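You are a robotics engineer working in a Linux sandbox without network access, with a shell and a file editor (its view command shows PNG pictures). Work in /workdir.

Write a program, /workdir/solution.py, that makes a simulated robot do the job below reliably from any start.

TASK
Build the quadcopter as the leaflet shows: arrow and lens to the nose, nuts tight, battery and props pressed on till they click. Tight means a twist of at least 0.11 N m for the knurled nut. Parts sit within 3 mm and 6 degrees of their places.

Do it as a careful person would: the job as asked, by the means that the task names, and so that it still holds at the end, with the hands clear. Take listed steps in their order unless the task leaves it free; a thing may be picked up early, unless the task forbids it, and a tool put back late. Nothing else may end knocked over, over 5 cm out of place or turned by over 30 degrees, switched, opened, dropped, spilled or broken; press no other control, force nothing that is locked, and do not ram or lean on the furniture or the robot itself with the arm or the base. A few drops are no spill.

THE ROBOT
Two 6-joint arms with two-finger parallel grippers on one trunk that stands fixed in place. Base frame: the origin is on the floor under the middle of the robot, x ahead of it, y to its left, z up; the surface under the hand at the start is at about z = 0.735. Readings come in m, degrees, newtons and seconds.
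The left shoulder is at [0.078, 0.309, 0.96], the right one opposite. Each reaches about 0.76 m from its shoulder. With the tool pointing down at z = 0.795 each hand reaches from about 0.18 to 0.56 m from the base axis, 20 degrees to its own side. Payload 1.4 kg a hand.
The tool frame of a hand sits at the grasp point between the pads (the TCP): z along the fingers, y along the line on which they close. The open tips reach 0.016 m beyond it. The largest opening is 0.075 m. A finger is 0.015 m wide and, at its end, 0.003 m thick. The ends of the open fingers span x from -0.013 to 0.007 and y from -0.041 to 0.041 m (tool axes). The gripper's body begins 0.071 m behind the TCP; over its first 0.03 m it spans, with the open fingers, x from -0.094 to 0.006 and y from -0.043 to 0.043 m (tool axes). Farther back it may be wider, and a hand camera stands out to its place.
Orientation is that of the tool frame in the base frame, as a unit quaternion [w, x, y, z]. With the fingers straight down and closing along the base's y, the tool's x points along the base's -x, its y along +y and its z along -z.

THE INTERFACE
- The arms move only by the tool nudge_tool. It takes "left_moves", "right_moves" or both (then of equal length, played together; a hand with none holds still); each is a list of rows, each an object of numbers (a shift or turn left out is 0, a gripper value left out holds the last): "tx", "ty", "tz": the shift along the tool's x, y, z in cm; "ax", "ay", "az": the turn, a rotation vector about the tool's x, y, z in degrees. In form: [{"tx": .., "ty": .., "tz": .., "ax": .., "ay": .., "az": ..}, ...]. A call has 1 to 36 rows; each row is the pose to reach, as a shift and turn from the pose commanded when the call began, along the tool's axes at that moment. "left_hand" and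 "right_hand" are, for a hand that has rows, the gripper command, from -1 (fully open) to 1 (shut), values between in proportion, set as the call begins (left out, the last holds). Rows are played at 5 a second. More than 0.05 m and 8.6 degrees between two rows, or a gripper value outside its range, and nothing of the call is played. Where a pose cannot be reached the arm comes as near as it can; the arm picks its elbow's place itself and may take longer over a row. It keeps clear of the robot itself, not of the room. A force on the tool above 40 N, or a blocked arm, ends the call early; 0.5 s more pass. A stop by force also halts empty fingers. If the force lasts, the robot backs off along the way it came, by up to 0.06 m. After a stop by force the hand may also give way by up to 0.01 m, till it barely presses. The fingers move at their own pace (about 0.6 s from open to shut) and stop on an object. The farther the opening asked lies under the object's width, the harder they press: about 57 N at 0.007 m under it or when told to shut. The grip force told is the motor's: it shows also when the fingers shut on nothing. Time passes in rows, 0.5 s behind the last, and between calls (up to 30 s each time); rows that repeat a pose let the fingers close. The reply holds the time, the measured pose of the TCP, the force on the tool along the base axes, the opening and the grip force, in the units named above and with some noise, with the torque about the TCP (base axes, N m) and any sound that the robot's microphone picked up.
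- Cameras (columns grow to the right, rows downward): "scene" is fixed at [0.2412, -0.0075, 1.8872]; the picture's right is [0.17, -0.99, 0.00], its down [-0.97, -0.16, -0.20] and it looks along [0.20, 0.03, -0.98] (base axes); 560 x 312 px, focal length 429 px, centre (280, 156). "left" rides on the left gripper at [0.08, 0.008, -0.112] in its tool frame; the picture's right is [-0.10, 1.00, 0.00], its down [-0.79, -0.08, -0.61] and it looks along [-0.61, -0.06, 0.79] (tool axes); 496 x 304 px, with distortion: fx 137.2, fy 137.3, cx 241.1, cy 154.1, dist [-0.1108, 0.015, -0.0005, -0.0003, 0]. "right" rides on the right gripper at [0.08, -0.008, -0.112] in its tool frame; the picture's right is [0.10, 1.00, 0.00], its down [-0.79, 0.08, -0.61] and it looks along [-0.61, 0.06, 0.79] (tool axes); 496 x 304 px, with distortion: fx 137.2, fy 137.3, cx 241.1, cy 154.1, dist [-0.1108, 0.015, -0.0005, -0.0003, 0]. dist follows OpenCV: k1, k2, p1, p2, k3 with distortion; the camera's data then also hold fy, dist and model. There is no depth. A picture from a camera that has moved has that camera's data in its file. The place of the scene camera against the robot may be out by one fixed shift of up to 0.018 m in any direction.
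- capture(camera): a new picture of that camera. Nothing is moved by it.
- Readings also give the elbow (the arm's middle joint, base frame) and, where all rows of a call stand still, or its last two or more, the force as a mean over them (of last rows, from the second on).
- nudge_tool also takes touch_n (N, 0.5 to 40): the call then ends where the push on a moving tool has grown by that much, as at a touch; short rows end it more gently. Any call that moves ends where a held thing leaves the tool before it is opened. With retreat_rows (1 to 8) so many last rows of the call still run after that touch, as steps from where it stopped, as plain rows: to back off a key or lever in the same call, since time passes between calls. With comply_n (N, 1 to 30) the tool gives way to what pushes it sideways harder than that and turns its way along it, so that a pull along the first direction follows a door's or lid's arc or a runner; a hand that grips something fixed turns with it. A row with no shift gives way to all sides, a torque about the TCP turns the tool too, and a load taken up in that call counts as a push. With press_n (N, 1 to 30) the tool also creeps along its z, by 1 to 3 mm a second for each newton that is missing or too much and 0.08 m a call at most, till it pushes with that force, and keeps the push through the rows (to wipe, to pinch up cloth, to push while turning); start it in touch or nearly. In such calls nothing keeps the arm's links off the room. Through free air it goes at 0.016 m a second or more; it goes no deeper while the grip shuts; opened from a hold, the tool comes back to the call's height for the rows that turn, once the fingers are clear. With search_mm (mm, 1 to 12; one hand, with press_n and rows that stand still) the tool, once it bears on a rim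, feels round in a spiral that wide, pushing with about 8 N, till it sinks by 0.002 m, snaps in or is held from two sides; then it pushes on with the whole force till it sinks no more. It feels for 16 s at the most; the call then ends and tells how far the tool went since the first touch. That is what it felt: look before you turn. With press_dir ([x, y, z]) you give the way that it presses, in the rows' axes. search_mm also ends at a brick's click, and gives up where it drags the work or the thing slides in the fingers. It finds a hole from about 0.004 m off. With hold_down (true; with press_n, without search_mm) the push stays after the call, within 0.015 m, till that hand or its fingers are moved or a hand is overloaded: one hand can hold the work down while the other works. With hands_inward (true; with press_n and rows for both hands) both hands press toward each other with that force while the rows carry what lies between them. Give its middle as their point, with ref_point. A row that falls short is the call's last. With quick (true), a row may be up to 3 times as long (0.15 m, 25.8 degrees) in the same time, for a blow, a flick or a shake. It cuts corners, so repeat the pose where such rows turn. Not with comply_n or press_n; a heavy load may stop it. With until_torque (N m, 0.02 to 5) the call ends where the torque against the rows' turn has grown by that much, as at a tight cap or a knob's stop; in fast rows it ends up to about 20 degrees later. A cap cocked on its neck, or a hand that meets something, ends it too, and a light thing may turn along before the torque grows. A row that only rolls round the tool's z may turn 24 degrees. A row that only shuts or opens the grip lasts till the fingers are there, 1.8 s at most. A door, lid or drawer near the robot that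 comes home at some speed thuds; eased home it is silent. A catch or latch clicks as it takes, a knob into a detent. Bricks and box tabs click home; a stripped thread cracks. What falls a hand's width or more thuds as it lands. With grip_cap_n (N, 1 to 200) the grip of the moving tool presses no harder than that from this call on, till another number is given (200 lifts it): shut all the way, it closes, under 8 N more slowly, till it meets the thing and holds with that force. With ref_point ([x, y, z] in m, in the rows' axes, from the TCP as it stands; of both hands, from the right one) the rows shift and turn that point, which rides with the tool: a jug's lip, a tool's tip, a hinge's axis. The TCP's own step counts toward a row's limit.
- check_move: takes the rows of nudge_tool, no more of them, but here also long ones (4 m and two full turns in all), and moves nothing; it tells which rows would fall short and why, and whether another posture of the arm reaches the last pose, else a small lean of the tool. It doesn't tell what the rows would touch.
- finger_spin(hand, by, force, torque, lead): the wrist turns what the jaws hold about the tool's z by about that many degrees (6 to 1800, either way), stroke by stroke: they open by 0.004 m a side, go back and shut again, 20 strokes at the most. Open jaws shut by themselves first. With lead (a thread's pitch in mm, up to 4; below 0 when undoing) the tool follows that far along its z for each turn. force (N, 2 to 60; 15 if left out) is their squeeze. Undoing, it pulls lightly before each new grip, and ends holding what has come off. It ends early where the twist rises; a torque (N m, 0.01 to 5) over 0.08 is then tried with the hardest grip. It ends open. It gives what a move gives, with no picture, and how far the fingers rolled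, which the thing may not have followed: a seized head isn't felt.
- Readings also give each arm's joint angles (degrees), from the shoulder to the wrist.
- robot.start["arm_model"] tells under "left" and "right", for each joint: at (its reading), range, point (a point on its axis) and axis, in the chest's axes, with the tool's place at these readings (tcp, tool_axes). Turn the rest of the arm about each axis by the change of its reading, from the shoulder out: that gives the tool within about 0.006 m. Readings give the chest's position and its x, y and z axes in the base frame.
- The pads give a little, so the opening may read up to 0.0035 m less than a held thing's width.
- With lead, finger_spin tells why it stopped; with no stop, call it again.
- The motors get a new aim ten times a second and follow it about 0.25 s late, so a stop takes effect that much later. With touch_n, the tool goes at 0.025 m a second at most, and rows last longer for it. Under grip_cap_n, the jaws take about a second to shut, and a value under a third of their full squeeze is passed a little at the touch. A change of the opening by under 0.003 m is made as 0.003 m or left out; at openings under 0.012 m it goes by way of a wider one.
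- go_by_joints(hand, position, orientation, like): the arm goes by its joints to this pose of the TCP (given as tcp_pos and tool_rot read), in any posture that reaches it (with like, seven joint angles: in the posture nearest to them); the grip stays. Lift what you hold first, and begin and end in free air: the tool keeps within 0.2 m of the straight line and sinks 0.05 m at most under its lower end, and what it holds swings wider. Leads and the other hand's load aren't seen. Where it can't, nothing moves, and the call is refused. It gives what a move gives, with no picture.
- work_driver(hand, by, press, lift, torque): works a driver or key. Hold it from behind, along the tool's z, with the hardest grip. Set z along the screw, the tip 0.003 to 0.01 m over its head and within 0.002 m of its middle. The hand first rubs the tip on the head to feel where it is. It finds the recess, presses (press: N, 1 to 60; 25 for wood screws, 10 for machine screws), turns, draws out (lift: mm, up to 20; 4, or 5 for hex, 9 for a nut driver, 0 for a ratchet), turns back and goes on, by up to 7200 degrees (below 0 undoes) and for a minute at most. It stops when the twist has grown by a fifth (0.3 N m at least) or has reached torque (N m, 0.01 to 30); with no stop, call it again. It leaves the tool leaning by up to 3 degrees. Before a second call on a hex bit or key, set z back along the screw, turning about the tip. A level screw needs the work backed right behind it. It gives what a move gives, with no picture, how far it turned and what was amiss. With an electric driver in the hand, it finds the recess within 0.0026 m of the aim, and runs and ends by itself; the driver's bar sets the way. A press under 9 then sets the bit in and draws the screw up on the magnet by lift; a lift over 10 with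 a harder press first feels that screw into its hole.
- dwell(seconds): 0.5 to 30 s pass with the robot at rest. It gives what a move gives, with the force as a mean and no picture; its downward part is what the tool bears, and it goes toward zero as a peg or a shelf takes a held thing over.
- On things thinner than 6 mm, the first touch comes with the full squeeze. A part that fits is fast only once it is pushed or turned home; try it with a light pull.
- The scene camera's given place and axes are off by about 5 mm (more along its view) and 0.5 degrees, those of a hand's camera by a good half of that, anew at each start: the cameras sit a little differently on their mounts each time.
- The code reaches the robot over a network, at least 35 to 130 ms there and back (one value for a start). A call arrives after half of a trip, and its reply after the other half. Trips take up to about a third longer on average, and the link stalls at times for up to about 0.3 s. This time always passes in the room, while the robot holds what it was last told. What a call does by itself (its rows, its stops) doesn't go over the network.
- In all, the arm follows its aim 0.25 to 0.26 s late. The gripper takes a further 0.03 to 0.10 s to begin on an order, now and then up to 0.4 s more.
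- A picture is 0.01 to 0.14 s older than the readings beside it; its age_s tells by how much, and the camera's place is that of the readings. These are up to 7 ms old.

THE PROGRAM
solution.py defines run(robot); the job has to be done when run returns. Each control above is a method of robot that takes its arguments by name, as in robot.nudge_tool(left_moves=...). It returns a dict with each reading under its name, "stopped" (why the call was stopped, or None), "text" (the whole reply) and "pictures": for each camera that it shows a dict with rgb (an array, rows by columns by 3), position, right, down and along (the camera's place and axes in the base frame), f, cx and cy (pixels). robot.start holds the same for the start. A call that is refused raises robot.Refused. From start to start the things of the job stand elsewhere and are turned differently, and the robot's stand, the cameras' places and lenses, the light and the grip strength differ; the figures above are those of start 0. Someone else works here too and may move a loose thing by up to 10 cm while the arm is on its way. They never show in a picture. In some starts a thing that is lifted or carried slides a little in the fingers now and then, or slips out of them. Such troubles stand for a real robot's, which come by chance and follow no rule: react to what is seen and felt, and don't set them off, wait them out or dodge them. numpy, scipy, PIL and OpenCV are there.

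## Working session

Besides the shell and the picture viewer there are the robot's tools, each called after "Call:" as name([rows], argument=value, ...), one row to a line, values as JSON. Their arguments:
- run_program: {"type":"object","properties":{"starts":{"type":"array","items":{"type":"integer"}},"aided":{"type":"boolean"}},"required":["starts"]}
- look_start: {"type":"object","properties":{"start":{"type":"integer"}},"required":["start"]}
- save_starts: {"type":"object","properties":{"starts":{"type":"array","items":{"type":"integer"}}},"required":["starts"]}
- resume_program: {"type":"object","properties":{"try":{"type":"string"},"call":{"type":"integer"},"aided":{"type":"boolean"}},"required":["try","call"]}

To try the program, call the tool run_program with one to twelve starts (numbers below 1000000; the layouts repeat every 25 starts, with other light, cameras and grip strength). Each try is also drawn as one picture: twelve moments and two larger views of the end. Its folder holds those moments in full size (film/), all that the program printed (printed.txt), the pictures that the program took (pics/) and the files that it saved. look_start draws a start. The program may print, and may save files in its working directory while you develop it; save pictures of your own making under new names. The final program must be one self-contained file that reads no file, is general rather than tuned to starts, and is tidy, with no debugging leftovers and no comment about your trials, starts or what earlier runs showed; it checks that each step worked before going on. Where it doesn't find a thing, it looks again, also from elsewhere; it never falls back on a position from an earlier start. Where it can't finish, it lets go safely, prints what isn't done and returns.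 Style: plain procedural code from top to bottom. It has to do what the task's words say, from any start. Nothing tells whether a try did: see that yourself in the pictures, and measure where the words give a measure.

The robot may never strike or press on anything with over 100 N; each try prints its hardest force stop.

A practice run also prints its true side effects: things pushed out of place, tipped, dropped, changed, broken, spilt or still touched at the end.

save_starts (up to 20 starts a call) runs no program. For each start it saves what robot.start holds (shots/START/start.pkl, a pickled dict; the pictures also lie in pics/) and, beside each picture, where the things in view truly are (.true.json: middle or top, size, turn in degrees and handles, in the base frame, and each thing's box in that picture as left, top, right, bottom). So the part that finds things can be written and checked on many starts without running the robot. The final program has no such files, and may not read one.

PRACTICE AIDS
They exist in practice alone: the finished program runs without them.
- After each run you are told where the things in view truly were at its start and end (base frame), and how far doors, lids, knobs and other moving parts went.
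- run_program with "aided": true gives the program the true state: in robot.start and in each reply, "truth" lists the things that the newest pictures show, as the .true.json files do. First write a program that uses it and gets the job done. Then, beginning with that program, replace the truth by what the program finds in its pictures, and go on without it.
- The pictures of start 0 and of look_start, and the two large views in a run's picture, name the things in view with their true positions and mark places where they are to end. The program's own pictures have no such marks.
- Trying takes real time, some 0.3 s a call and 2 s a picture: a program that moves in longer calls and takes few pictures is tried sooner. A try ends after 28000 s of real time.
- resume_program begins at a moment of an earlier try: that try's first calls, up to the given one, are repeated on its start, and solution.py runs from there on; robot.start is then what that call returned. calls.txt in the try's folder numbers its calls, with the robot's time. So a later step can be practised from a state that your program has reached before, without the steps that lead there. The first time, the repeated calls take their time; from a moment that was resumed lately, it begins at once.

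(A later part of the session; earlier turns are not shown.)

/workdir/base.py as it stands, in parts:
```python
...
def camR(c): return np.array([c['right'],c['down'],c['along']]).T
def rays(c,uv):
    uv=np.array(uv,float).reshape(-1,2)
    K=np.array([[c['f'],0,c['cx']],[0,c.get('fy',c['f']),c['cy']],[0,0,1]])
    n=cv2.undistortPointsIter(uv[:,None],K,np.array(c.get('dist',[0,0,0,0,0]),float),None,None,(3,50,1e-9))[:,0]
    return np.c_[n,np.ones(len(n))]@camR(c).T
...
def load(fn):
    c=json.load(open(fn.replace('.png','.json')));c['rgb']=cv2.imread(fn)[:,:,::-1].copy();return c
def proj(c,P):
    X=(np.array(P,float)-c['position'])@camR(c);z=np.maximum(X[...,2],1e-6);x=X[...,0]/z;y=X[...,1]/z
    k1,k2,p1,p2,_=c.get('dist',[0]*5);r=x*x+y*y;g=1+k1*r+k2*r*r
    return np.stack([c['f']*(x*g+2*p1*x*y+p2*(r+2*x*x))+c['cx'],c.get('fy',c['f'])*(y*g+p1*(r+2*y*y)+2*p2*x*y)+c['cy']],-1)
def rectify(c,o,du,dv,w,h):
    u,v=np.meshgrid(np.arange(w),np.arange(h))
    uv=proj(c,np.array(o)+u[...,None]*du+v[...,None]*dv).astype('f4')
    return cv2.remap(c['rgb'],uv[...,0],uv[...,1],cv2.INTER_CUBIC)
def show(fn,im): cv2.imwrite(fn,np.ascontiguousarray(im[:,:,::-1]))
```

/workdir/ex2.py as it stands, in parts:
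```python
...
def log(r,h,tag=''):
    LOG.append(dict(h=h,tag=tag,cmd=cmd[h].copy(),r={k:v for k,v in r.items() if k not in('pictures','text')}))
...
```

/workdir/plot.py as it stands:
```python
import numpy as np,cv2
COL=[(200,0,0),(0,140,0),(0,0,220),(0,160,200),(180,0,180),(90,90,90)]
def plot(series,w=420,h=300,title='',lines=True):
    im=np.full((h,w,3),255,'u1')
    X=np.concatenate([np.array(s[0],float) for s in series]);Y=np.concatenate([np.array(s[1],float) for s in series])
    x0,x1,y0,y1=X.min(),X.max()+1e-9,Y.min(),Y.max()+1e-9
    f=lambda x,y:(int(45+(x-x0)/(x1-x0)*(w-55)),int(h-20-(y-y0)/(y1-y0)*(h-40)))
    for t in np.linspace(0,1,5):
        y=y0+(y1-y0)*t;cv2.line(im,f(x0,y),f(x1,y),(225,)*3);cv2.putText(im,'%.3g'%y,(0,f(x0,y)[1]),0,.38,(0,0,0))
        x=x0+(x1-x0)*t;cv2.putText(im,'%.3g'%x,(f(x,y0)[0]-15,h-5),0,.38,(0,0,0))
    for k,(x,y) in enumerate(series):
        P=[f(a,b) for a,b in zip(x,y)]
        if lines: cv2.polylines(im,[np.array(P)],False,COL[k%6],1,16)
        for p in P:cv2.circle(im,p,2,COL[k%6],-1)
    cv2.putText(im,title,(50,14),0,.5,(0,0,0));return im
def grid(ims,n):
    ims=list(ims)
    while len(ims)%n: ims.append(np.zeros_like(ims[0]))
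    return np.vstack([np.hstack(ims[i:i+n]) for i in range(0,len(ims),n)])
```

View /workdir/v/a.png

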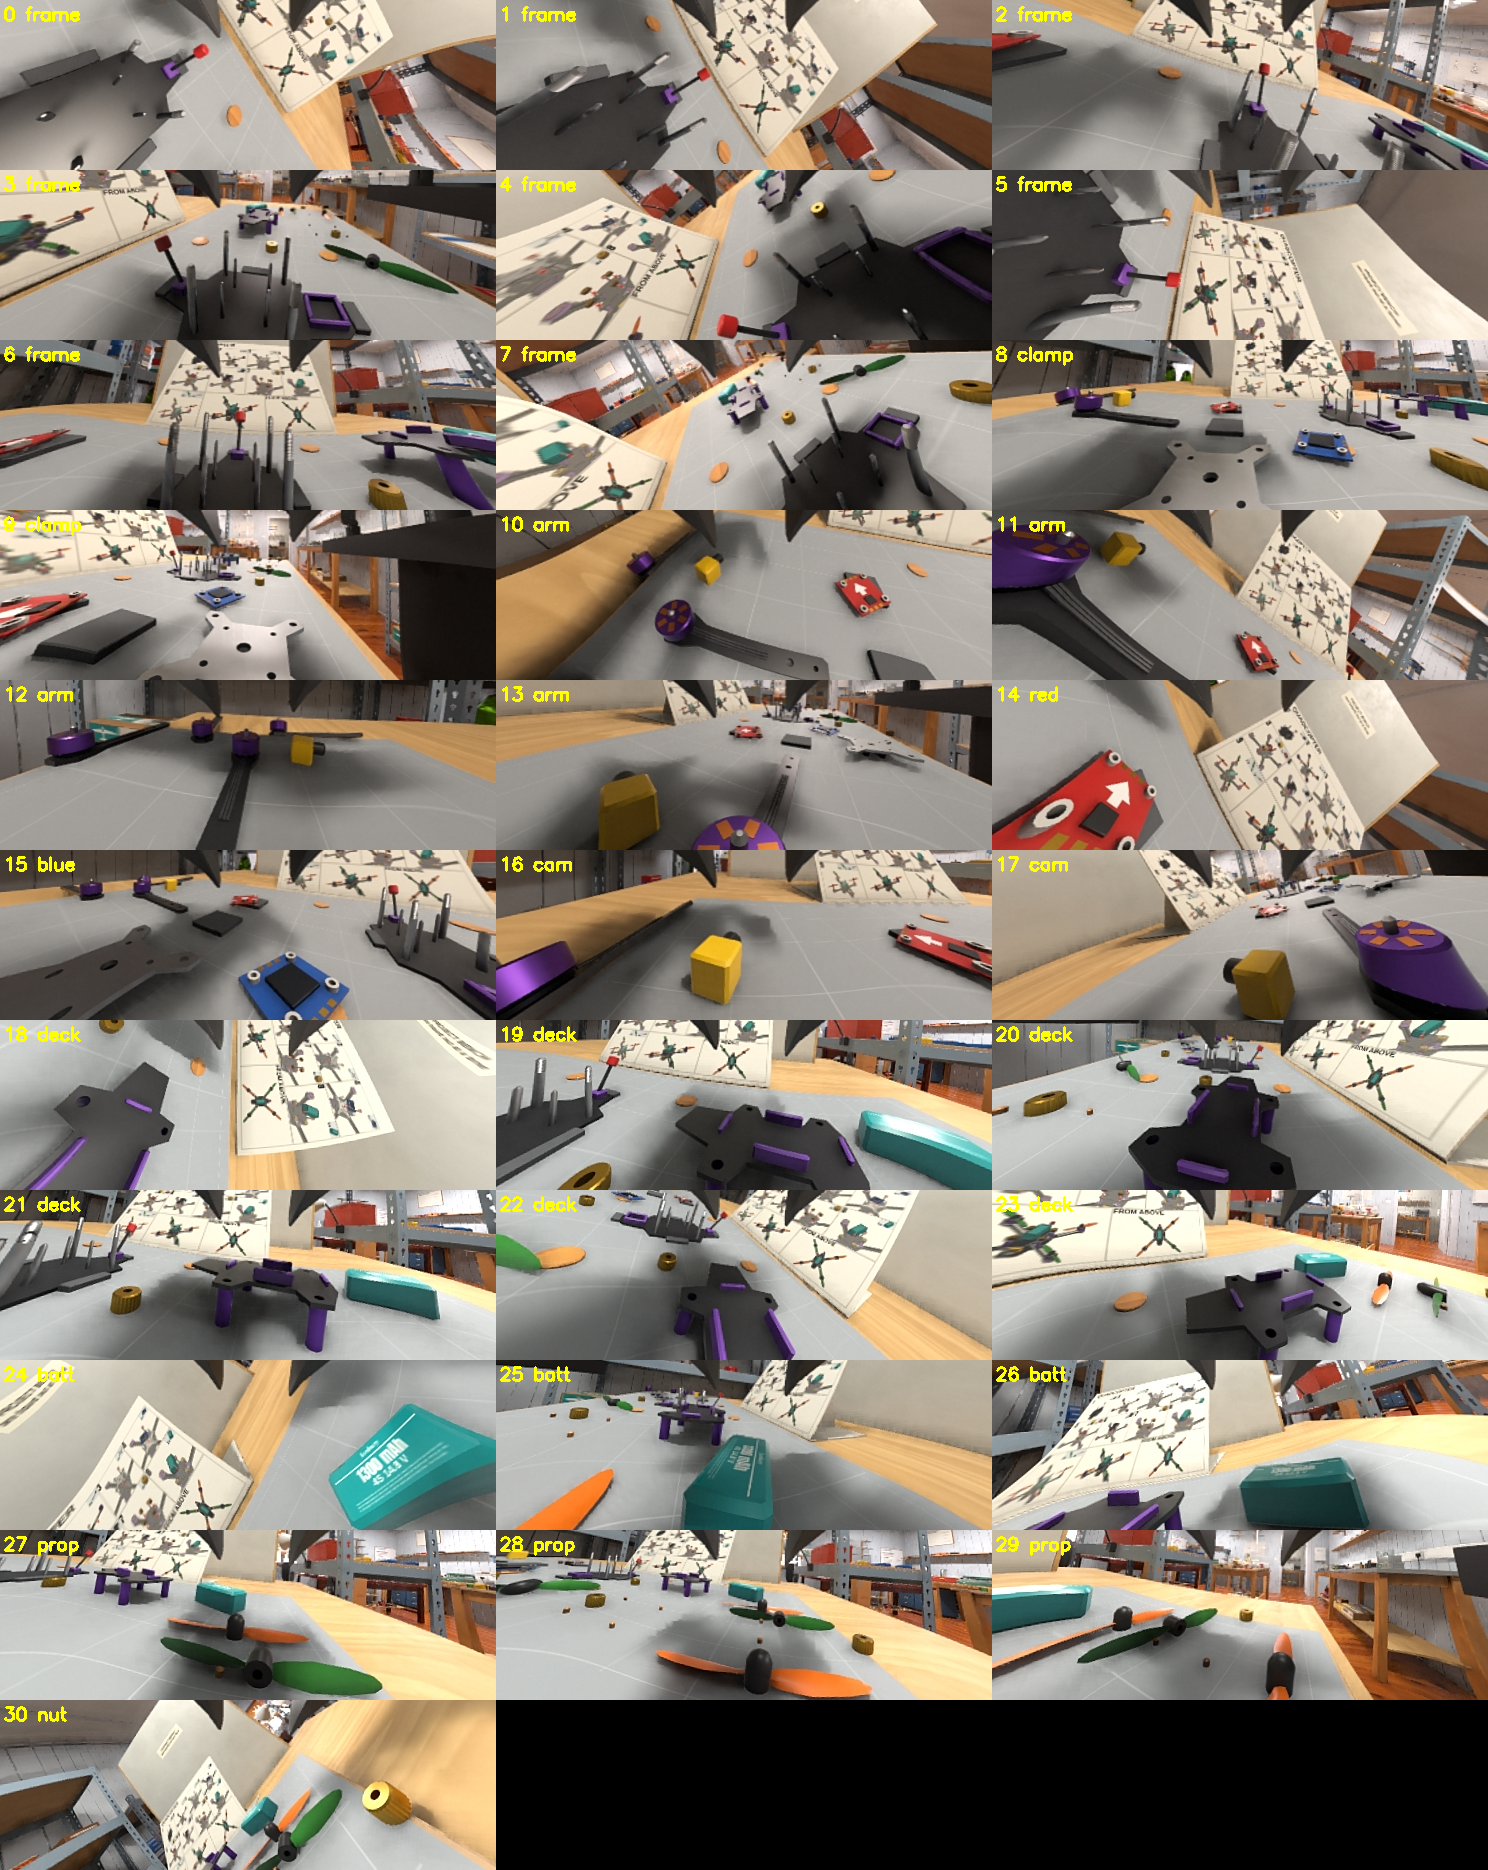

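```bash
cd /workdir
cat > gridloc.py <<'E'
from base import *
from scipy.ndimage import gaussian_filter1d as gf
def posed(c,x):
    R=Ro.from_rotvec(x[3:]).as_matrix()@camR(c)
    d=dict(c);d['position']=np.array(c['position'])+x[:3];d['right'],d['down'],d['along']=R.T;return d
def samp(im,uv): 
    s=uv.shape[:-1];uv=uv.reshape(-1,s[-1],2).astype('f4')
    return cv2.remap(im,uv[...,0],uv[...,1],cv2.INTER_LINEAR,borderMode=cv2.BORDER_CONSTANT).reshape(s+im.shape[2:])
def matmask(c):
    im=cv2.GaussianBlur(c['rgb'].astype('f4'),(0,0),1)+3
    L=np.log(im);g=L.mean(2);ch=np.dstack([L[...,0]-g,L[...,2]-g])
    gr=np.hypot(cv2.Sobel(g,-1,1,0),cv2.Sobel(g,-1,0,1))/8
    ok=(np.linalg.norm(ch,axis=2)<0.12)&(gr<0.05)&(g>np.log(50))
    return cv2.erode(ok.astype('u1'),np.ones((3,3)),borderValue=0).astype('f4')
def gridfit(c,M,G,stages=((16,1.5),(10,1.2),(6,1),(3,.8),(2,.8)),dbg=None):
    g=np.log(c['rgb'].astype('f4').mean(2)+3);mask=matmask(c)
    xs=G[0]+0.05*np.arange(-10,11);xs=xs[abs(xs-M[0])<0.19];ys=G[1]+0.05*np.arange(-20,21);ys=ys[abs(ys-M[1])<0.44]
    t=np.linspace(0.002,0.048,32)
    S=[np.c_[x+t,y+0*t,0.747+0*t] for x in xs[:-1] for y in ys]+[np.c_[x+0*t,y+t,0.747+0*t] for x in xs for y in ys[:-1]]
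    S=np.array(S);S=S[np.linalg.norm(S[:,16]-c['position'],axis=1)<0.3]
    x=np.zeros(6);sig=np.array([.01]*3+[.06]*3)
    for rng,sm in stages:
        d=posed(c,x);X=(S-d['position'])@camR(d);uv=proj(d,S)
        vis=(X[...,2]>0.01)&(np.hypot(X[...,0],X[...,1])<2.4*X[...,2])
        tg=np.gradient(uv,axis=1);ln=np.linalg.norm(tg,axis=2)+1e-9;n=np.stack([-tg[...,1],tg[...,0]],-1)/ln[...,None]
        o=np.arange(-rng-4,rng+4.1,0.5);q=uv[:,:,None]+n[:,:,None]*o[:,None]
        pr=samp(g,q);m=samp(mask,q)*vis[...,None]
        r=-gf(pr,sm*2,axis=2,order=2,truncate=5)*4*sm**2;r=np.clip(r,-.03,.03)
        w=m*np.minimum(ln,1.5)[...,None];sw=w.sum(1)
        z=(r*w).sum(1)/np.sqrt(sw+4);z=z[:,8:-8];o=o[8:-8]
        k=z[:,1:-1].argmax(1)+1;i=np.arange(len(k));a,b,e=z[i,k-1],z[i,k],z[i,k+1]
        off=o[k]+0.25*np.clip((a-e)/(a-2*b+e-1e-12),-2,2)
        noise=1.48*np.median(abs(z[sw[:,8:-8]>8]))+1e-9
        snr=b/noise;ok=(snr>2.2)&(sw[i,k+8]>5)&(b>=a)&(b>=e)
        wc=w[i,:,k+8];mid=np.round((wc*np.arange(32)).sum(1)/(wc.sum(1)+1e-9)).astype(int)
        P=S[i,mid][ok];N=n[i,mid][ok];Q=uv[i,mid][ok]+N*off[ok,None];W=np.minimum(snr[ok],7)/7
        f=lambda x:((proj(posed(c,x),P)-Q)*N).sum(1)
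        for s in np.geomspace(rng/2,max(rng/10,.35),8):
            e=f(x);Jm=np.array([(f(x+dx)-e)/1e-6 for dx in np.eye(6)*1e-6]).T
            ww=W**2/(1+(e/s)**2)**2/0.3**2
            H=Jm.T@(Jm*ww[:,None])+np.diag(sig**-2);x=x-np.linalg.solve(H,Jm.T@(ww*e)+x/sig**2)
    e=f(x);inl=abs(e)<0.7
    return posed(c,x),x,(W[inl].sum(),inl.sum(),len(e),e[inl].std()),np.sqrt(np.diag(np.linalg.inv(H)))
def bestfit(c,M,G,n=12):
    rs=np.random.RandomState(0);out=[]
    for i in range(n):
        x0=rs.randn(6)*[.004,.004,.004,.03,.03,.03]*(i>0)
        try:d,x,q,sd=gridfit(posed(c,x0),M,G)
        except Exception as e: continue
        x=np.r_[d['position']-c['position'],Ro.from_matrix(camR(d)@camR(c).T).as_rotvec()]
        if np.linalg.norm(x[:3])<0.035: out.append((q[0],d,x,q,sd))
    return max(out,key=lambda o:o[0])[1:]
E
python3 - <<'E'
from gridloc import *
np.set_printoptions(precision=2)
L=pickle.load(open('runs/006_start28/log.pkl','rb'))
M=np.array([.555,.08]);G=M+[-.02,.02]
P=[e for e in L if 'pic' in e]
for i,e in enumerate(P):
    d,x,q,sd=bestfit(e['pic'],M,G)
    e['true']=d;e['x']=x;e['q']=q;e['sd']=sd
    print(i,e['h'],e['tag'],x[:3]*1e3,np.degrees(x[3:]),np.round(q,2),sd[:3]*1e3)
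pickle.dump(P,open('survey28.pkl','wb'))
E
```

```text
0 right hy [0.24 1.65 3.21] [-3.39 -1.03 -0.37] [ 5.26 12.   13.    0.27] [5.94 7.08 4.61]
1 right hy [0.84 2.43 1.84] [-3.54 -1.04 -0.39] [3.42 8.   9.   0.05] [6.23 7.29 5.44]
2 right hy [-2.53 -1.95  4.39] [-2.2  -1.73  0.25] [ 4.26 10.   10.    0.17] [6.   7.42 5.55]
3 right hy [0.52 4.11 2.54] [-3.41 -1.15 -0.19] [2.79 6.   6.   0.09] [7.29 7.95 6.11]
4 right hy [-13.61  -2.65  -7.57] [-2.44  4.74  0.36] [3.97 6.   7.   0.03] [8.46 8.03 9.46]
5 right hy [-1.55  1.06 11.7 ] [-1.77 -0.48  0.61] [ 9.17 13.   13.    0.06] [4.32 9.8  6.83]
6 right hy [ 0.48 -3.55  7.77] [-1.98 -0.31  0.38] [ 6.43 14.   14.    0.27] [5.2  6.6  3.78]
7 right hy [-3.53 -5.69  5.12] [-1.47 -1.7   0.48] [ 6.92 14.   14.    0.15] [4.3  4.49 3.62]
8 right hy [ 3.26 -8.   10.42] [-0.92  0.77  0.57] [ 7.17 14.   15.    0.23] [5.72 4.   4.22]
9 right hy [ 1.75 -6.7   8.25] [-1.43  0.01  0.25] [ 6.65 14.   14.    0.27] [5.57 4.54 4.14]
10 right hy [ 2.68 -8.26  8.65] [-1.01  0.3   0.49] [ 7.14 14.   15.    0.24] [5.25 5.22 3.6 ]
11 right hy [-1.88 -6.93  5.97] [-1.3  -1.25  0.4 ] [ 7.21 15.   15.    0.17] [4.24 4.69 3.32]
12 right hy [-4.77  7.9   3.97] [-1.88 -2.34  0.25] [12.76 18.   18.    0.1 ] [3.07 9.98 5.1 ]
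13 left hy [ 19.79 -14.2    4.79] [-4.47  2.54  6.5 ] [10.67 16.   21.    0.28] [1.96 1.38 1.41]
14 left hy [ 5.44 -9.25  6.16] [4.15 4.61 2.71] [ 8.49 13.   18.    0.27] [1.29 1.18 0.54]
15 left hy [-0.74 -5.23  8.61] [-3.95 -0.16  4.24] [ 8.58 11.   17.    0.29] [1.5  3.28 2.59]
16 left hy [ 0.34 -0.01  3.92] [-5.66  1.59  1.7 ] [ 8.61 10.   16.    0.16] [1.69 1.4  0.82]
17 left hy [  0.94 -14.94  19.75] [-1.4   4.07  3.33] [ 7.83 10.   18.    0.11] [2.93 1.13 0.78]
18 left hy [  2.62 -13.9   -7.7 ] [ 3.99 -2.97  7.87] [ 8.13 10.   12.    0.32] [2.37 1.49 1.35]
19 left hy [ -2.84  -4.32 -21.89] [-3.01 -3.83  2.25] [ 9.73 15.   20.    0.28] [0.85 1.28 0.55]
20 left hy [  2.57 -28.42  -0.32] [ 6.82 -0.01  6.57] [11.15 13.   15.    0.19] [0.58 1.51 0.58]
21 left hy [12.15 -8.28 -7.01] [1.09 3.14 0.16] [ 8.81 12.   17.    0.26] [0.74 0.83 0.7 ]
22 left hy [16.74 -2.38 13.67] [3.89 5.03 2.28] [ 9.24 10.   13.    0.18] [0.63 0.96 0.42]
23 left hy [-6.   -7.76 -0.58] [-6.3  -1.79  4.96] [10.26 17.   23.    0.29] [1.3  1.07 1.04]
24 left hy [13.88 -2.21  3.75] [2.9  2.72 4.68] [ 8.96 11.   14.    0.18] [0.94 0.94 0.38]
25 left hy [  4.17 -10.6    0.71] [-5.51  0.72  6.84] [10.03 20.   21.    0.19] [1.09 1.56 0.79]
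26 left frame [ 2.67 -1.17 10.58] [-4.87  3.86  4.75] [15.77 21.   23.    0.38] [2.41 0.96 0.94]
27 left frame [-10.82 -23.56   9.97] [2.31 3.85 2.9 ] [ 9.09 12.   14.    0.22] [2.17 0.92 2.07]
28 left frame [-4.08 -3.25 -6.02] [-5.12  0.17  0.55] [ 9.84 14.   17.    0.27] [0.82 0.6  0.56]
29 left frame [  8.53 -11.56 -28.95] [-4.7   2.4   0.96] [ 9.19 12.   15.    0.13] [0.38 0.23 0.43]
30 left frame [ -2.76   3.6  -10.98] [-3.98  5.14  3.23] [ 8.46 15.   18.    0.32] [1.13 1.27 1.29]
31 left frame [  8.24   6.14 -13.63] [-0.47 -1.61 -0.84] [10.57 13.   13.    0.16] [0.59 0.41 1.03]
32 left frame [-6.47 10.41 -4.06] [-1.96  0.43  2.39] [ 8.85 11.   14.    0.18] [0.85 1.2  0.65]
33 left frame [ 5.45  4.65 -9.16] [-1.44  6.27  5.65] [14.24 19.   23.    0.35] [1.25 0.61 1.72]
34 left clamp [5.81 6.37 4.77] [-3.73  1.6   3.38] [ 9.1  12.   15.    0.24] [0.29 0.84 0.64]
35 left clamp [-1.39  2.   -9.02] [-3.31 -0.04  0.7 ] [ 6.52  8.   10.    0.23] [5.34 0.95 1.52]
36 left arm [  7.03   1.99 -10.11] [-0.82  4.8   0.89] [ 8.71 11.   12.    0.19] [1.25 1.84 0.69]
37 left arm [-14.54 -12.71 -21.64] [-3.27 -3.2   1.27] [ 5.58  8.   12.    0.24] [1.36 0.55 1.33]
38 left arm [-17.1   10.12  -6.16] [ 1.99 -5.39  6.97] [ 7.13  9.   11.    0.19] [5.72 3.99 5.75]
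39 left arm [ 12.87 -10.05   5.78] [-1.49  5.85  5.25] [ 8.39 10.   14.    0.21] [1.4  0.41 1.22]
40 left red [-5.8   9.27  5.22] [-6.67  1.56 -2.56] [ 6.83  9.   12.    0.18] [4.09 3.68 3.79]
41 left blue [ -7.53 -16.27  -5.21] [-1.53 -2.76  4.71] [10.59 15.   16.    0.15] [1.32 0.87 1.01]
42 left cam [-21.63   4.44 -18.97] [-8.8  -5.97 -0.17] [ 8.35 10.   13.    0.25] [0.48 1.11 0.76]
43 left cam [ 7.26 -3.36  4.85] [-2.25  6.25  4.16] [ 9.2  10.   12.    0.14] [5.   2.46 7.1 ]
44 right deck [-9.55 12.02  0.14] [-3.58 -3.23 -1.97] [ 8.65 14.   18.    0.27] [2.11 1.18 1.  ]
45 right deck [-14.76  -3.72  -1.86] [0.31 1.8  3.92] [11.47 18.   19.    0.25] [3.87 0.93 1.57]
46 right deck [32.22 -5.4  -7.79] [3.03 7.63 8.3 ] [ 9.92 12.   14.    0.15] [0.62 0.4  0.46]
47 right deck [ 0.97 -8.04  8.5 ] [-0.33  2.33  0.7 ] [10.24 13.   14.    0.06] [0.32 1.46 0.88]
48 right deck [ 8.13  7.56 -1.89] [-1.99  4.02 -0.38] [11.16 15.   17.    0.22] [0.46 0.63 0.59]
49 right deck [10.43  0.83 -0.25] [-0.16  5.13 -0.4 ] [ 9.2  11.   15.    0.28] [0.64 0.63 1.37]
50 right batt [-11.39 -10.3    5.38] [ 2.45 -1.99 -0.39] [6.04 8.   8.   0.2 ] [1.52 1.64 1.39]
51 right batt [ 2.82 20.36  1.98] [-1.82 -1.5  -0.68] [13.64 20.   20.    0.15] [0.36 1.48 0.5 ]
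52 right batt [-14.02   7.73   2.22] [-2.09 -3.05  2.2 ] [6.58 8.   9.   0.14] [0.52 6.49 1.68]
53 right prop [-2.01 -1.68  1.43] [-1.23 -1.22 -0.72] [ 9.79 16.   17.    0.11] [0.51 1.13 1.36]
54 right prop [-3.11 -4.4   0.73] [-1.41 -1.79 -1.14] [ 9.13 16.   17.    0.21] [0.43 0.84 1.21]
55 right prop [ 9.17 -0.21  6.3 ] [-1.89  3.57  0.79] [6.17 7.   8.   0.03] [0.8  0.81 0.89]
56 right nut [-15.68   3.35 -16.07] [-1.6   1.55  0.57] [3.33 4.   4.   0.01] [7.14 4.18 6.27]
```

```bash
cd /workdir; python3 - <<'E'
from gridloc import *
from plot import *
P=pickle.load(open('survey28.pkl','rb'))
ims=[]
for i in (13,26,36,51,53,47):
    c=P[i]['pic'];p=c['position']
    g=np.log(c['rgb'].astype('f4').mean(2)+3);g=np.clip(128+2500*(cv2.GaussianBlur(g,(0,0),.6)-cv2.GaussianBlur(g,(0,0),2)),0,255)
    c=dict(c);c['rgb']=np.dstack([g]*3).astype('u1')
    o=np.round(p[:2]/.05)*.05+[0.2,0.15]
    im=rectify(c,np.r_[o,0.747],np.array([0,-1,0])*0.0005,np.array([-1,0,0])*0.0005,600,500)
    cv2.putText(im,f'{i} {o}',(3,20),0,.6,(255,255,0),2)
    ims.append(im)
show('v/a.png',grid(ims,3))
c=load('shots/0/pics/000_scene.png')
im=rectify(c,np.r_[.505+.22,-.02+.48,0.747],np.array([0,-1,0])*0.0005,np.array([-1,0,0])*0.0005,1920,880)
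show('v/b.png',np.clip((im.astype('f4')-100)*4,0,255).astype('u1'))
E
```

```text
(no output)
```

View /workdir/v/a.png

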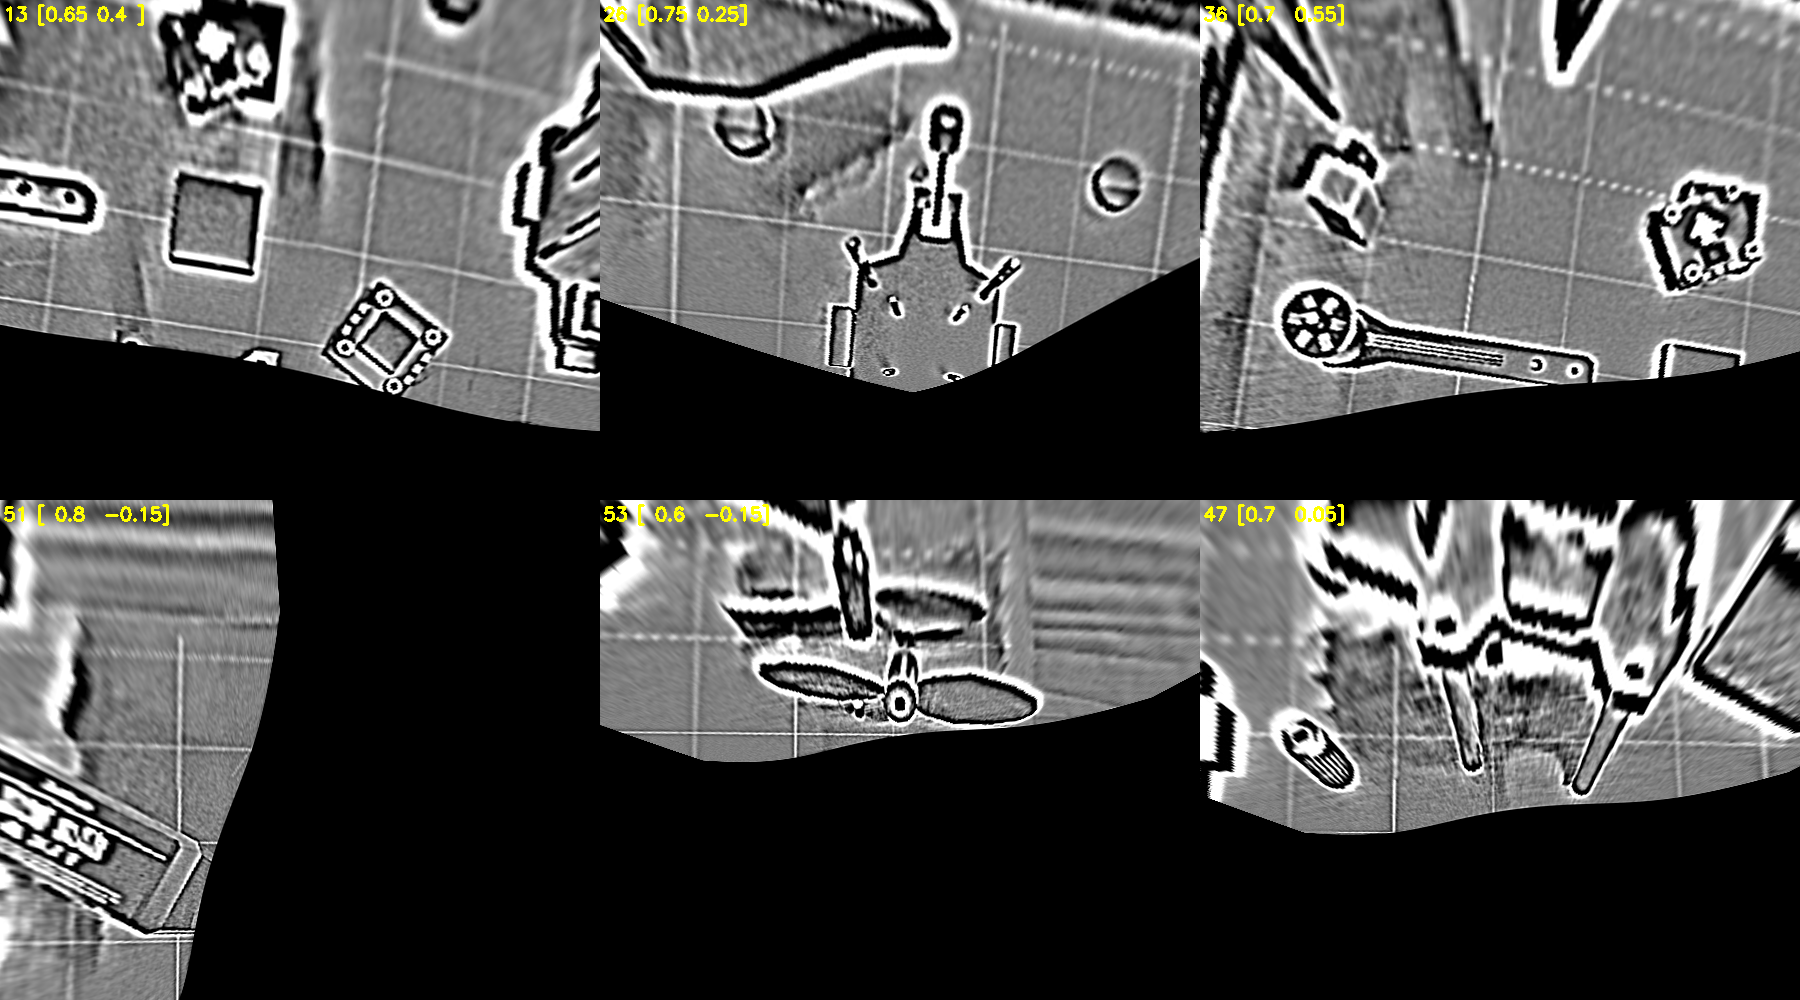

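View /workdir/v/b.png

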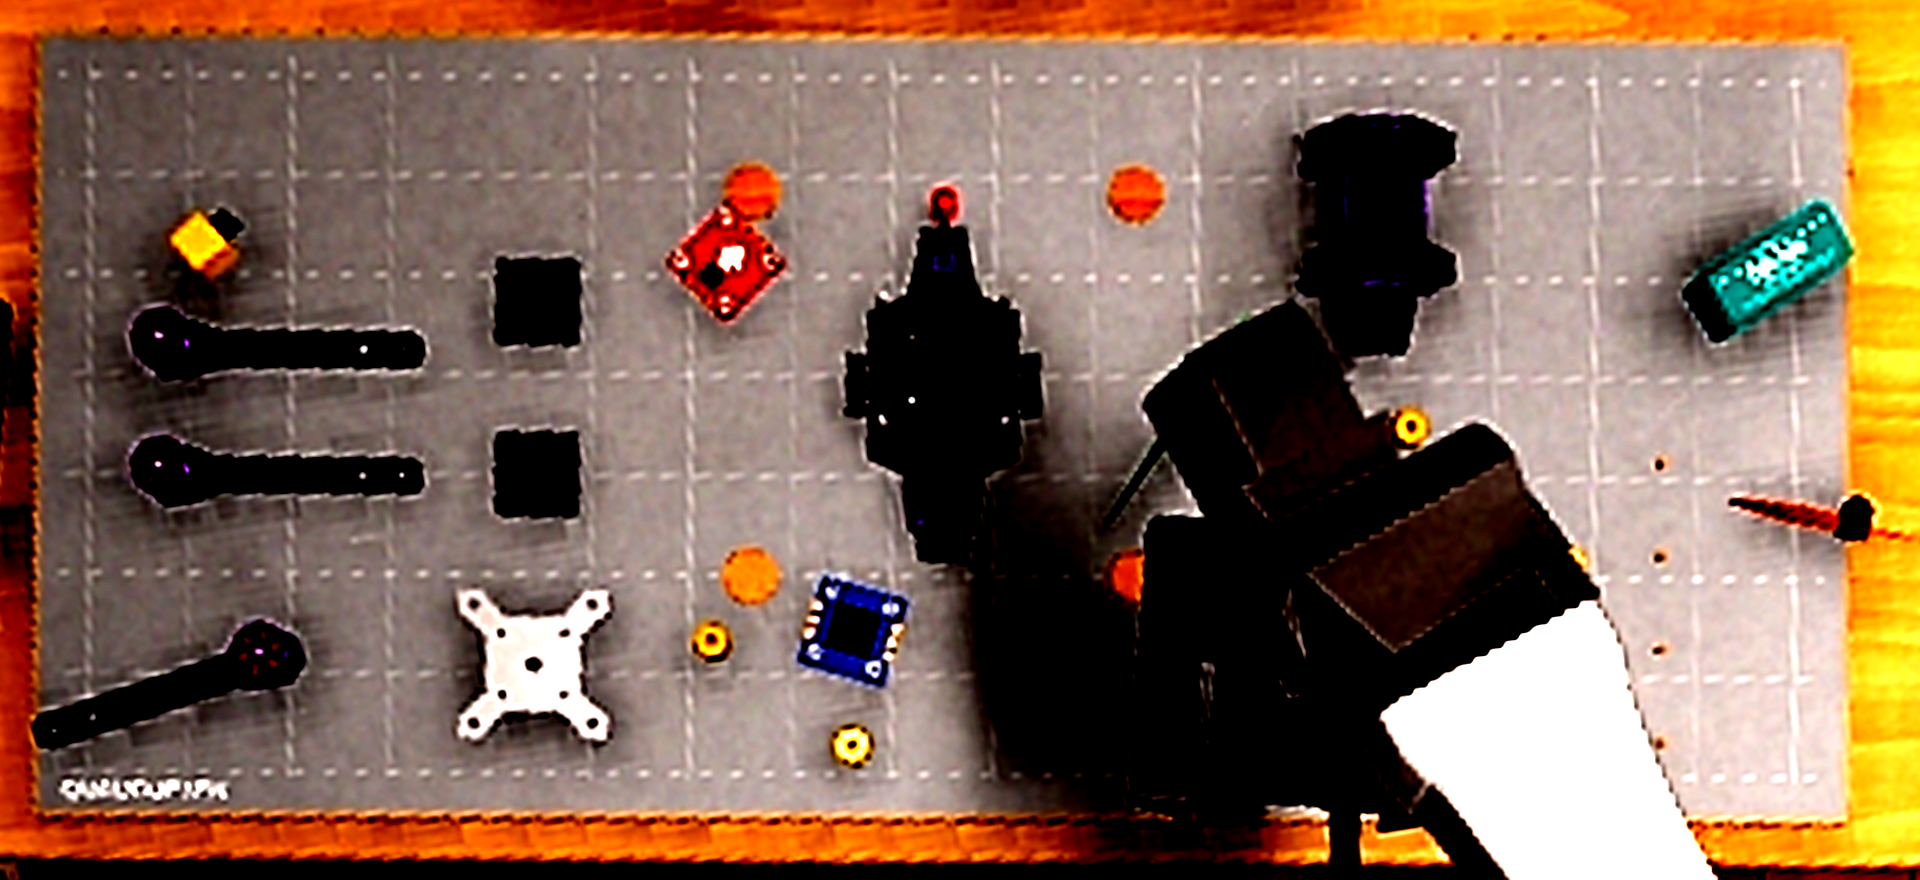

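```bash
cd /workdir; cat >> gridloc.py <<'E'
def ridges(c):
    g=np.log(c['rgb'].astype('f4').mean(2)+3);mask=matmask(c)
    y,x=np.mgrid[-10:11,-10:11];best=np.zeros_like(g);ang=np.zeros_like(g)
    for a in np.arange(24)*np.pi/24:
        u=x*np.cos(a)+y*np.sin(a);v=-x*np.sin(a)+y*np.cos(a)
        k=(1-v*v/1.2)*np.exp(-v*v/2.4-u*u/50);e=np.exp(-v*v/2.4-u*u/50);k-=e*k.sum()/e.sum();k/=abs(k).sum()
        r=cv2.filter2D(g,-1,k.astype('f4'));m=r>best;best[m]=r[m];ang[m]=a
    mask=cv2.erode(mask,np.ones((5,5)))
    v,u=np.nonzero((mask>0)&(best>0.0022));a=ang[v,u];n=np.c_[-np.sin(a),np.cos(a)];p=np.c_[u,v].astype(float)
    b=best[v,u];ok=(b>=samp(best,(p+n)[None])[0])&(b>=samp(best,(p-n)[None])[0])
    return p[ok],np.c_[np.cos(a),np.sin(a)][ok],np.minimum(b[ok]/0.006,1)
def globalfit(c,M,G):
    p,t,w=ridges(c);d=rays(c,p);d2=rays(c,p+t);C=np.array(c['position'])
    k=(d[:,2]<0)&(np.hypot(d[:,0],d[:,1])<-2.2*d[:,2]);d,d2,w=d[k],d2[k],w[k]
    k=np.argsort(-w)[:700];d,d2,w=d[k],d2[k],w[k]
    n=np.cross(d,d2);n/=np.linalg.norm(n,axis=1)[:,None]
    a=np.radians(np.arange(-9,9.1,1.0));W=np.stack(np.meshgrid(a,a,a),-1).reshape(-1,3);Rs=Ro.from_rotvec(W).as_matrix().astype('f4')
    D=np.einsum('kij,nj->kin',Rs,d.astype('f4'));N=np.einsum('kij,nj->kin',Rs[:,:2],n.astype('f4'))
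    U=D[:,:2]/np.maximum(-D[:,2:],.1);wt=(np.exp(-(N[:,::-1]/0.12)**2)*w).astype('f4')
    hs=C[2]-0.747+np.arange(-0.016,0.0161,0.003);sc=[];ph=[]
    for h in hs:
        A=(U*np.float32(h*2*np.pi/0.05));z=(wt*np.cos(A)).sum(2)+1j*(wt*np.sin(A)).sum(2);sc.append(abs(z).sum(1));ph.append(np.angle(z))
    sc=np.array(sc);out=[]
    for o in np.argsort(-sc.ravel())[:40:4]:
        i,k=np.unravel_index(o,sc.shape);dx=(G-ph[i][k]/2/np.pi*0.05-C[:2]+0.025)%0.05-0.025
        try:e,x,q,sd=gridfit(posed(c,np.r_[dx,hs[i]+.747-C[2],W[k]]),M,G,((6,1.2),(4,1),(3,.8),(2,.8)))
        except Exception: continue
        out.append((q[0],e,np.r_[e['position']-C,Ro.from_matrix(camR(e)@camR(c).T).as_rotvec()],q,sd))
    return max(out,key=lambda o:o[0])[1:]
E
python3 - <<'E'
from gridloc import *
np.set_printoptions(precision=2)
P=pickle.load(open('survey28.pkl','rb'))
M=np.array([.555,.08]);G=M+[.025,.025]
for i,e in enumerate(P):
    try:d,x,q,sd=globalfit(e['pic'],M,G)
    except Exception as ex: print(i,ex);e['q']=[0];continue
    e['true']=d;e['x']=x;e['q']=q;e['sd']=sd
    print(i,e['h'],e['tag'],x[:3]*1e3,np.degrees(x[3:]),np.round(q,2),sd[:3]*1e3)
pickle.dump(P,open('survey28.pkl','wb'))
E
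```

```text
0 right hy [-11.51  -3.13   3.61] [-1.06 -2.79  0.52] [ 4.82 11.   11.    0.09] [4.85 6.86 4.3 ]
1 right hy [-8.29  0.    3.99] [-1.73 -1.87  0.4 ] [3.31 8.   8.   0.02] [6.27 7.46 5.32]
2 right hy [-0.91  4.01  8.79] [-2.38  0.38  0.23] [3.5  8.   8.   0.21] [6.95 7.89 5.39]
3 right hy [-16.29  -2.03   0.5 ] [-1.05 -4.15  1.06] [2.66 6.   6.   0.04] [6.99 8.25 6.04]
4 right hy [-4.73 13.65 13.5 ] [-3.48  0.19 -0.11] [2.16 5.   5.   0.04] [8.29 8.86 9.39]
5 right hy [-14.98  -1.92   0.63] [-1.22 -3.84  0.8 ] [ 4.05 10.   10.    0.12] [5.37 7.27 5.46]
6 right hy [-11.92  -1.39   2.91] [-1.41 -2.83  0.6 ] [ 4.97 11.   11.    0.1 ] [4.39 6.65 4.62]
7 right hy [-8.16 -2.3   6.25] [-1.03 -1.49  0.62] [ 6.68 14.   14.    0.15] [4.48 4.79 3.79]
8 right hy [-8.45 -2.08  5.63] [-1.15 -1.6   0.5 ] [ 6.63 14.   14.    0.13] [4.49 4.2  3.27]
9 right hy [-4.39 -2.22  8.11] [-1.28 -0.35  0.3 ] [ 6.14 13.   13.    0.23] [5.76 4.44 4.85]
10 right hy [-7.57 -2.02  5.46] [-1.32 -1.54  0.39] [ 7.07 15.   15.    0.12] [4.03 4.63 3.14]
11 right hy [-11.08  -1.84   3.02] [-1.36 -2.75  0.38] [ 7.02 15.   15.    0.13] [3.9  4.92 3.7 ]
12 right hy [-7.39 -1.41  5.71] [-1.33 -1.5   0.44] [ 6.67 15.   15.    0.13] [4.22 5.32 3.58]
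13 left hy [-1.27 -7.77  1.33] [-5.28  0.53  6.94] [13.77 26.   26.    0.19] [1.14 1.63 0.84]
14 left hy [-1.73 -6.21  0.18] [-5.15  0.21  7.11] [13.14 24.   24.    0.2 ] [1.37 1.83 0.9 ]
15 left hy [-0.69 -8.38  0.38] [-4.6   0.41  7.35] [13.55 24.   24.    0.22] [1.24 1.5  0.66]
16 left hy [-3.35 -7.19 -0.7 ] [-4.99 -0.5   6.93] [ 9.75 20.   22.    0.27] [2.88 2.15 1.84]
17 left hy [-1.68 -9.    1.23] [-4.87  0.15  7.07] [10.05 20.   20.    0.22] [2.54 3.51 1.2 ]
18 left hy [-1.42 -8.56  2.02] [-5.21  0.49  6.9 ] [12.87 23.   23.    0.16] [1.45 1.79 0.97]
19 left hy [-1.03 -8.27  1.8 ] [-5.45  0.56  6.62] [ 9.32 19.   20.    0.2 ] [1.69 1.5  0.96]
20 left hy [ -0.12 -10.19   2.43] [-5.34  0.94  6.73] [12.08 23.   23.    0.19] [1.5  1.65 0.93]
21 left hy [ 0.23 -8.71  2.97] [-5.59  1.17  6.58] [ 9.55 17.   17.    0.14] [1.74 2.04 1.28]
22 left hy [ 0.2  -7.24  2.42] [-5.52  1.15  6.77] [11.35 20.   20.    0.18] [1.61 1.69 1.12]
23 left hy [ 0.07 -6.64  2.04] [-5.62  0.54  6.78] [10.21 21.   21.    0.18] [1.19 1.87 1.  ]
24 left hy [-0.09 -5.55  1.52] [-5.7   0.94  6.78] [10.35 21.   22.    0.2 ] [1.14 1.21 0.96]
25 left hy [-1.05 -6.29  0.71] [-5.39  0.68  6.92] [ 9.8  20.   21.    0.17] [1.16 1.32 0.79]
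26 left frame [11.21  5.38 12.44] [-5.37  5.13  4.91] [ 7.59 14.   14.    0.25] [2.95 2.27 1.43]
27 left frame [ 0.91  6.39 11.33] [-7.76  2.36  1.53] [ 7.14 13.   14.    0.16] [1.41 2.59 1.75]
28 left frame [-1.2  -5.25  5.14] [-6.78  2.77  3.64] [ 8.79 15.   17.    0.28] [0.45 1.65 1.52]
29 left frame [-15.26   4.48   1.91] [-0.73  7.14  5.15] [ 8.68 16.   18.    0.26] [1.3  1.83 1.47]
30 left frame [ -9.19   6.51 -11.71] [-4.28  5.44  4.7 ] [4.86 9.   9.   0.18] [1.52 1.56 1.35]
31 left frame [ 0.45  8.08 14.49] [-7.34 -2.2  -1.16] [ 9.16 21.   22.    0.14] [0.8  1.16 1.39]
32 left frame [-18.78 -21.09 -13.17] [-7.62  2.62  1.73] [ 6.72 12.   14.    0.25] [0.77 2.54 0.79]
33 left frame [-14.36   9.18  -7.45] [-0.93  7.29  4.81] [ 5.83 14.   14.    0.12] [1.55 2.74 1.72]
34 left clamp [-1.63 -9.3   2.14] [-7.81  0.38  2.98] [11.89 21.   21.    0.23] [0.33 0.91 0.64]
35 left clamp [-17.97   1.77   3.39] [-2.34  7.27  4.35] [ 7.   14.   14.    0.06] [0.98 0.82 0.59]
36 left arm [ 8.99 -7.44  3.15] [-4.37  0.57  7.68] [ 6.1  13.   13.    0.22] [4.98 1.83 4.42]
37 left arm [-0.17 -6.2  11.1 ] [-7.88  3.13  2.37] [ 6.27 11.   13.    0.19] [1.74 1.61 2.2 ]
38 left arm [15.64 12.03  3.57] [-1.01 -6.39  5.81] [ 5.85 12.   12.    0.24] [1.53 1.63 1.45]
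39 left arm [-13.4   -2.96   1.43] [-3.98  5.89  5.36] [10.72 18.   18.    0.14] [0.89 0.7  0.62]
40 left red [-0.67  3.86 16.17] [-8.18  2.97  0.57] [4.51 9.   9.   0.09] [2.66 1.36 2.44]
41 left blue [ 6.71 -5.07  2.63] [-6.67 -2.42  4.34] [11.76 21.   23.    0.16] [0.59 0.83 0.6 ]
42 left cam [ 0.93 -7.76  0.53] [-7.39  0.09  5.32] [ 7.38 12.   12.    0.16] [0.54 1.49 0.72]
43 left cam [-13.92  -1.61  -3.16] [-4.62  6.32  4.06] [ 8.08 16.   16.    0.24] [1.36 0.51 0.67]
44 right deck [-9.79  7.1   6.28] [-1.66 -1.09 -0.2 ] [ 6.02 13.   13.    0.18] [2.45 2.14 1.57]
45 right deck [ 14.2   -0.8  -14.27] [5.68 3.78 4.58] [ 8.45 11.   17.    0.24] [0.61 0.81 0.96]
46 right deck [-1.56 -1.08  3.48] [-1.73 -1.65  0.16] [ 7.17 16.   17.    0.18] [1.34 0.66 0.78]
47 right deck [-7.23  5.21  0.08] [-1.65 -1.65 -1.43] [ 9.02 16.   16.    0.19] [0.48 1.02 0.97]
48 right deck [-6.39  2.36  4.32] [-1.47 -1.67 -0.59] [ 8.16 14.   14.    0.12] [0.89 0.65 1.06]
49 right deck [-6.95  9.25 -0.53] [-1.99 -1.54  0.05] [ 7.74 15.   15.    0.25] [0.75 0.74 1.03]
50 right batt [ 2.09  9.02 -0.52] [-2.68  0.6  -2.46] [2.03 5.   5.   0.05] [5.88 5.15 2.76]
51 right batt [-2.63 -3.88  2.51] [-2.02 -1.38 -1.05] [ 8.77 15.   15.    0.16] [0.66 0.42 0.76]
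52 right batt [-5.18  4.92 -0.54] [-1.38 -1.4  -1.87] [ 5.38 11.   11.    0.13] [0.97 1.9  1.3 ]
53 right prop [-6.81  3.05  1.46] [-1.13 -1.1  -0.64] [ 8.24 14.   15.    0.06] [0.48 1.2  1.31]
54 right prop [-8.17 -0.    1.36] [-1.26 -1.55 -0.97] [ 9.15 16.   17.    0.22] [0.42 1.2  1.28]
55 right prop [-3.29  5.1   1.47] [-1.73 -1.18  0.65] [4.   9.   9.   0.21] [1.78 1.22 1.6 ]
56 right nut [  1.56  10.74 -12.13] [-3.24 -4.64 -2.82] [3.   4.   4.   0.02] [7.87 3.05 6.48]
```

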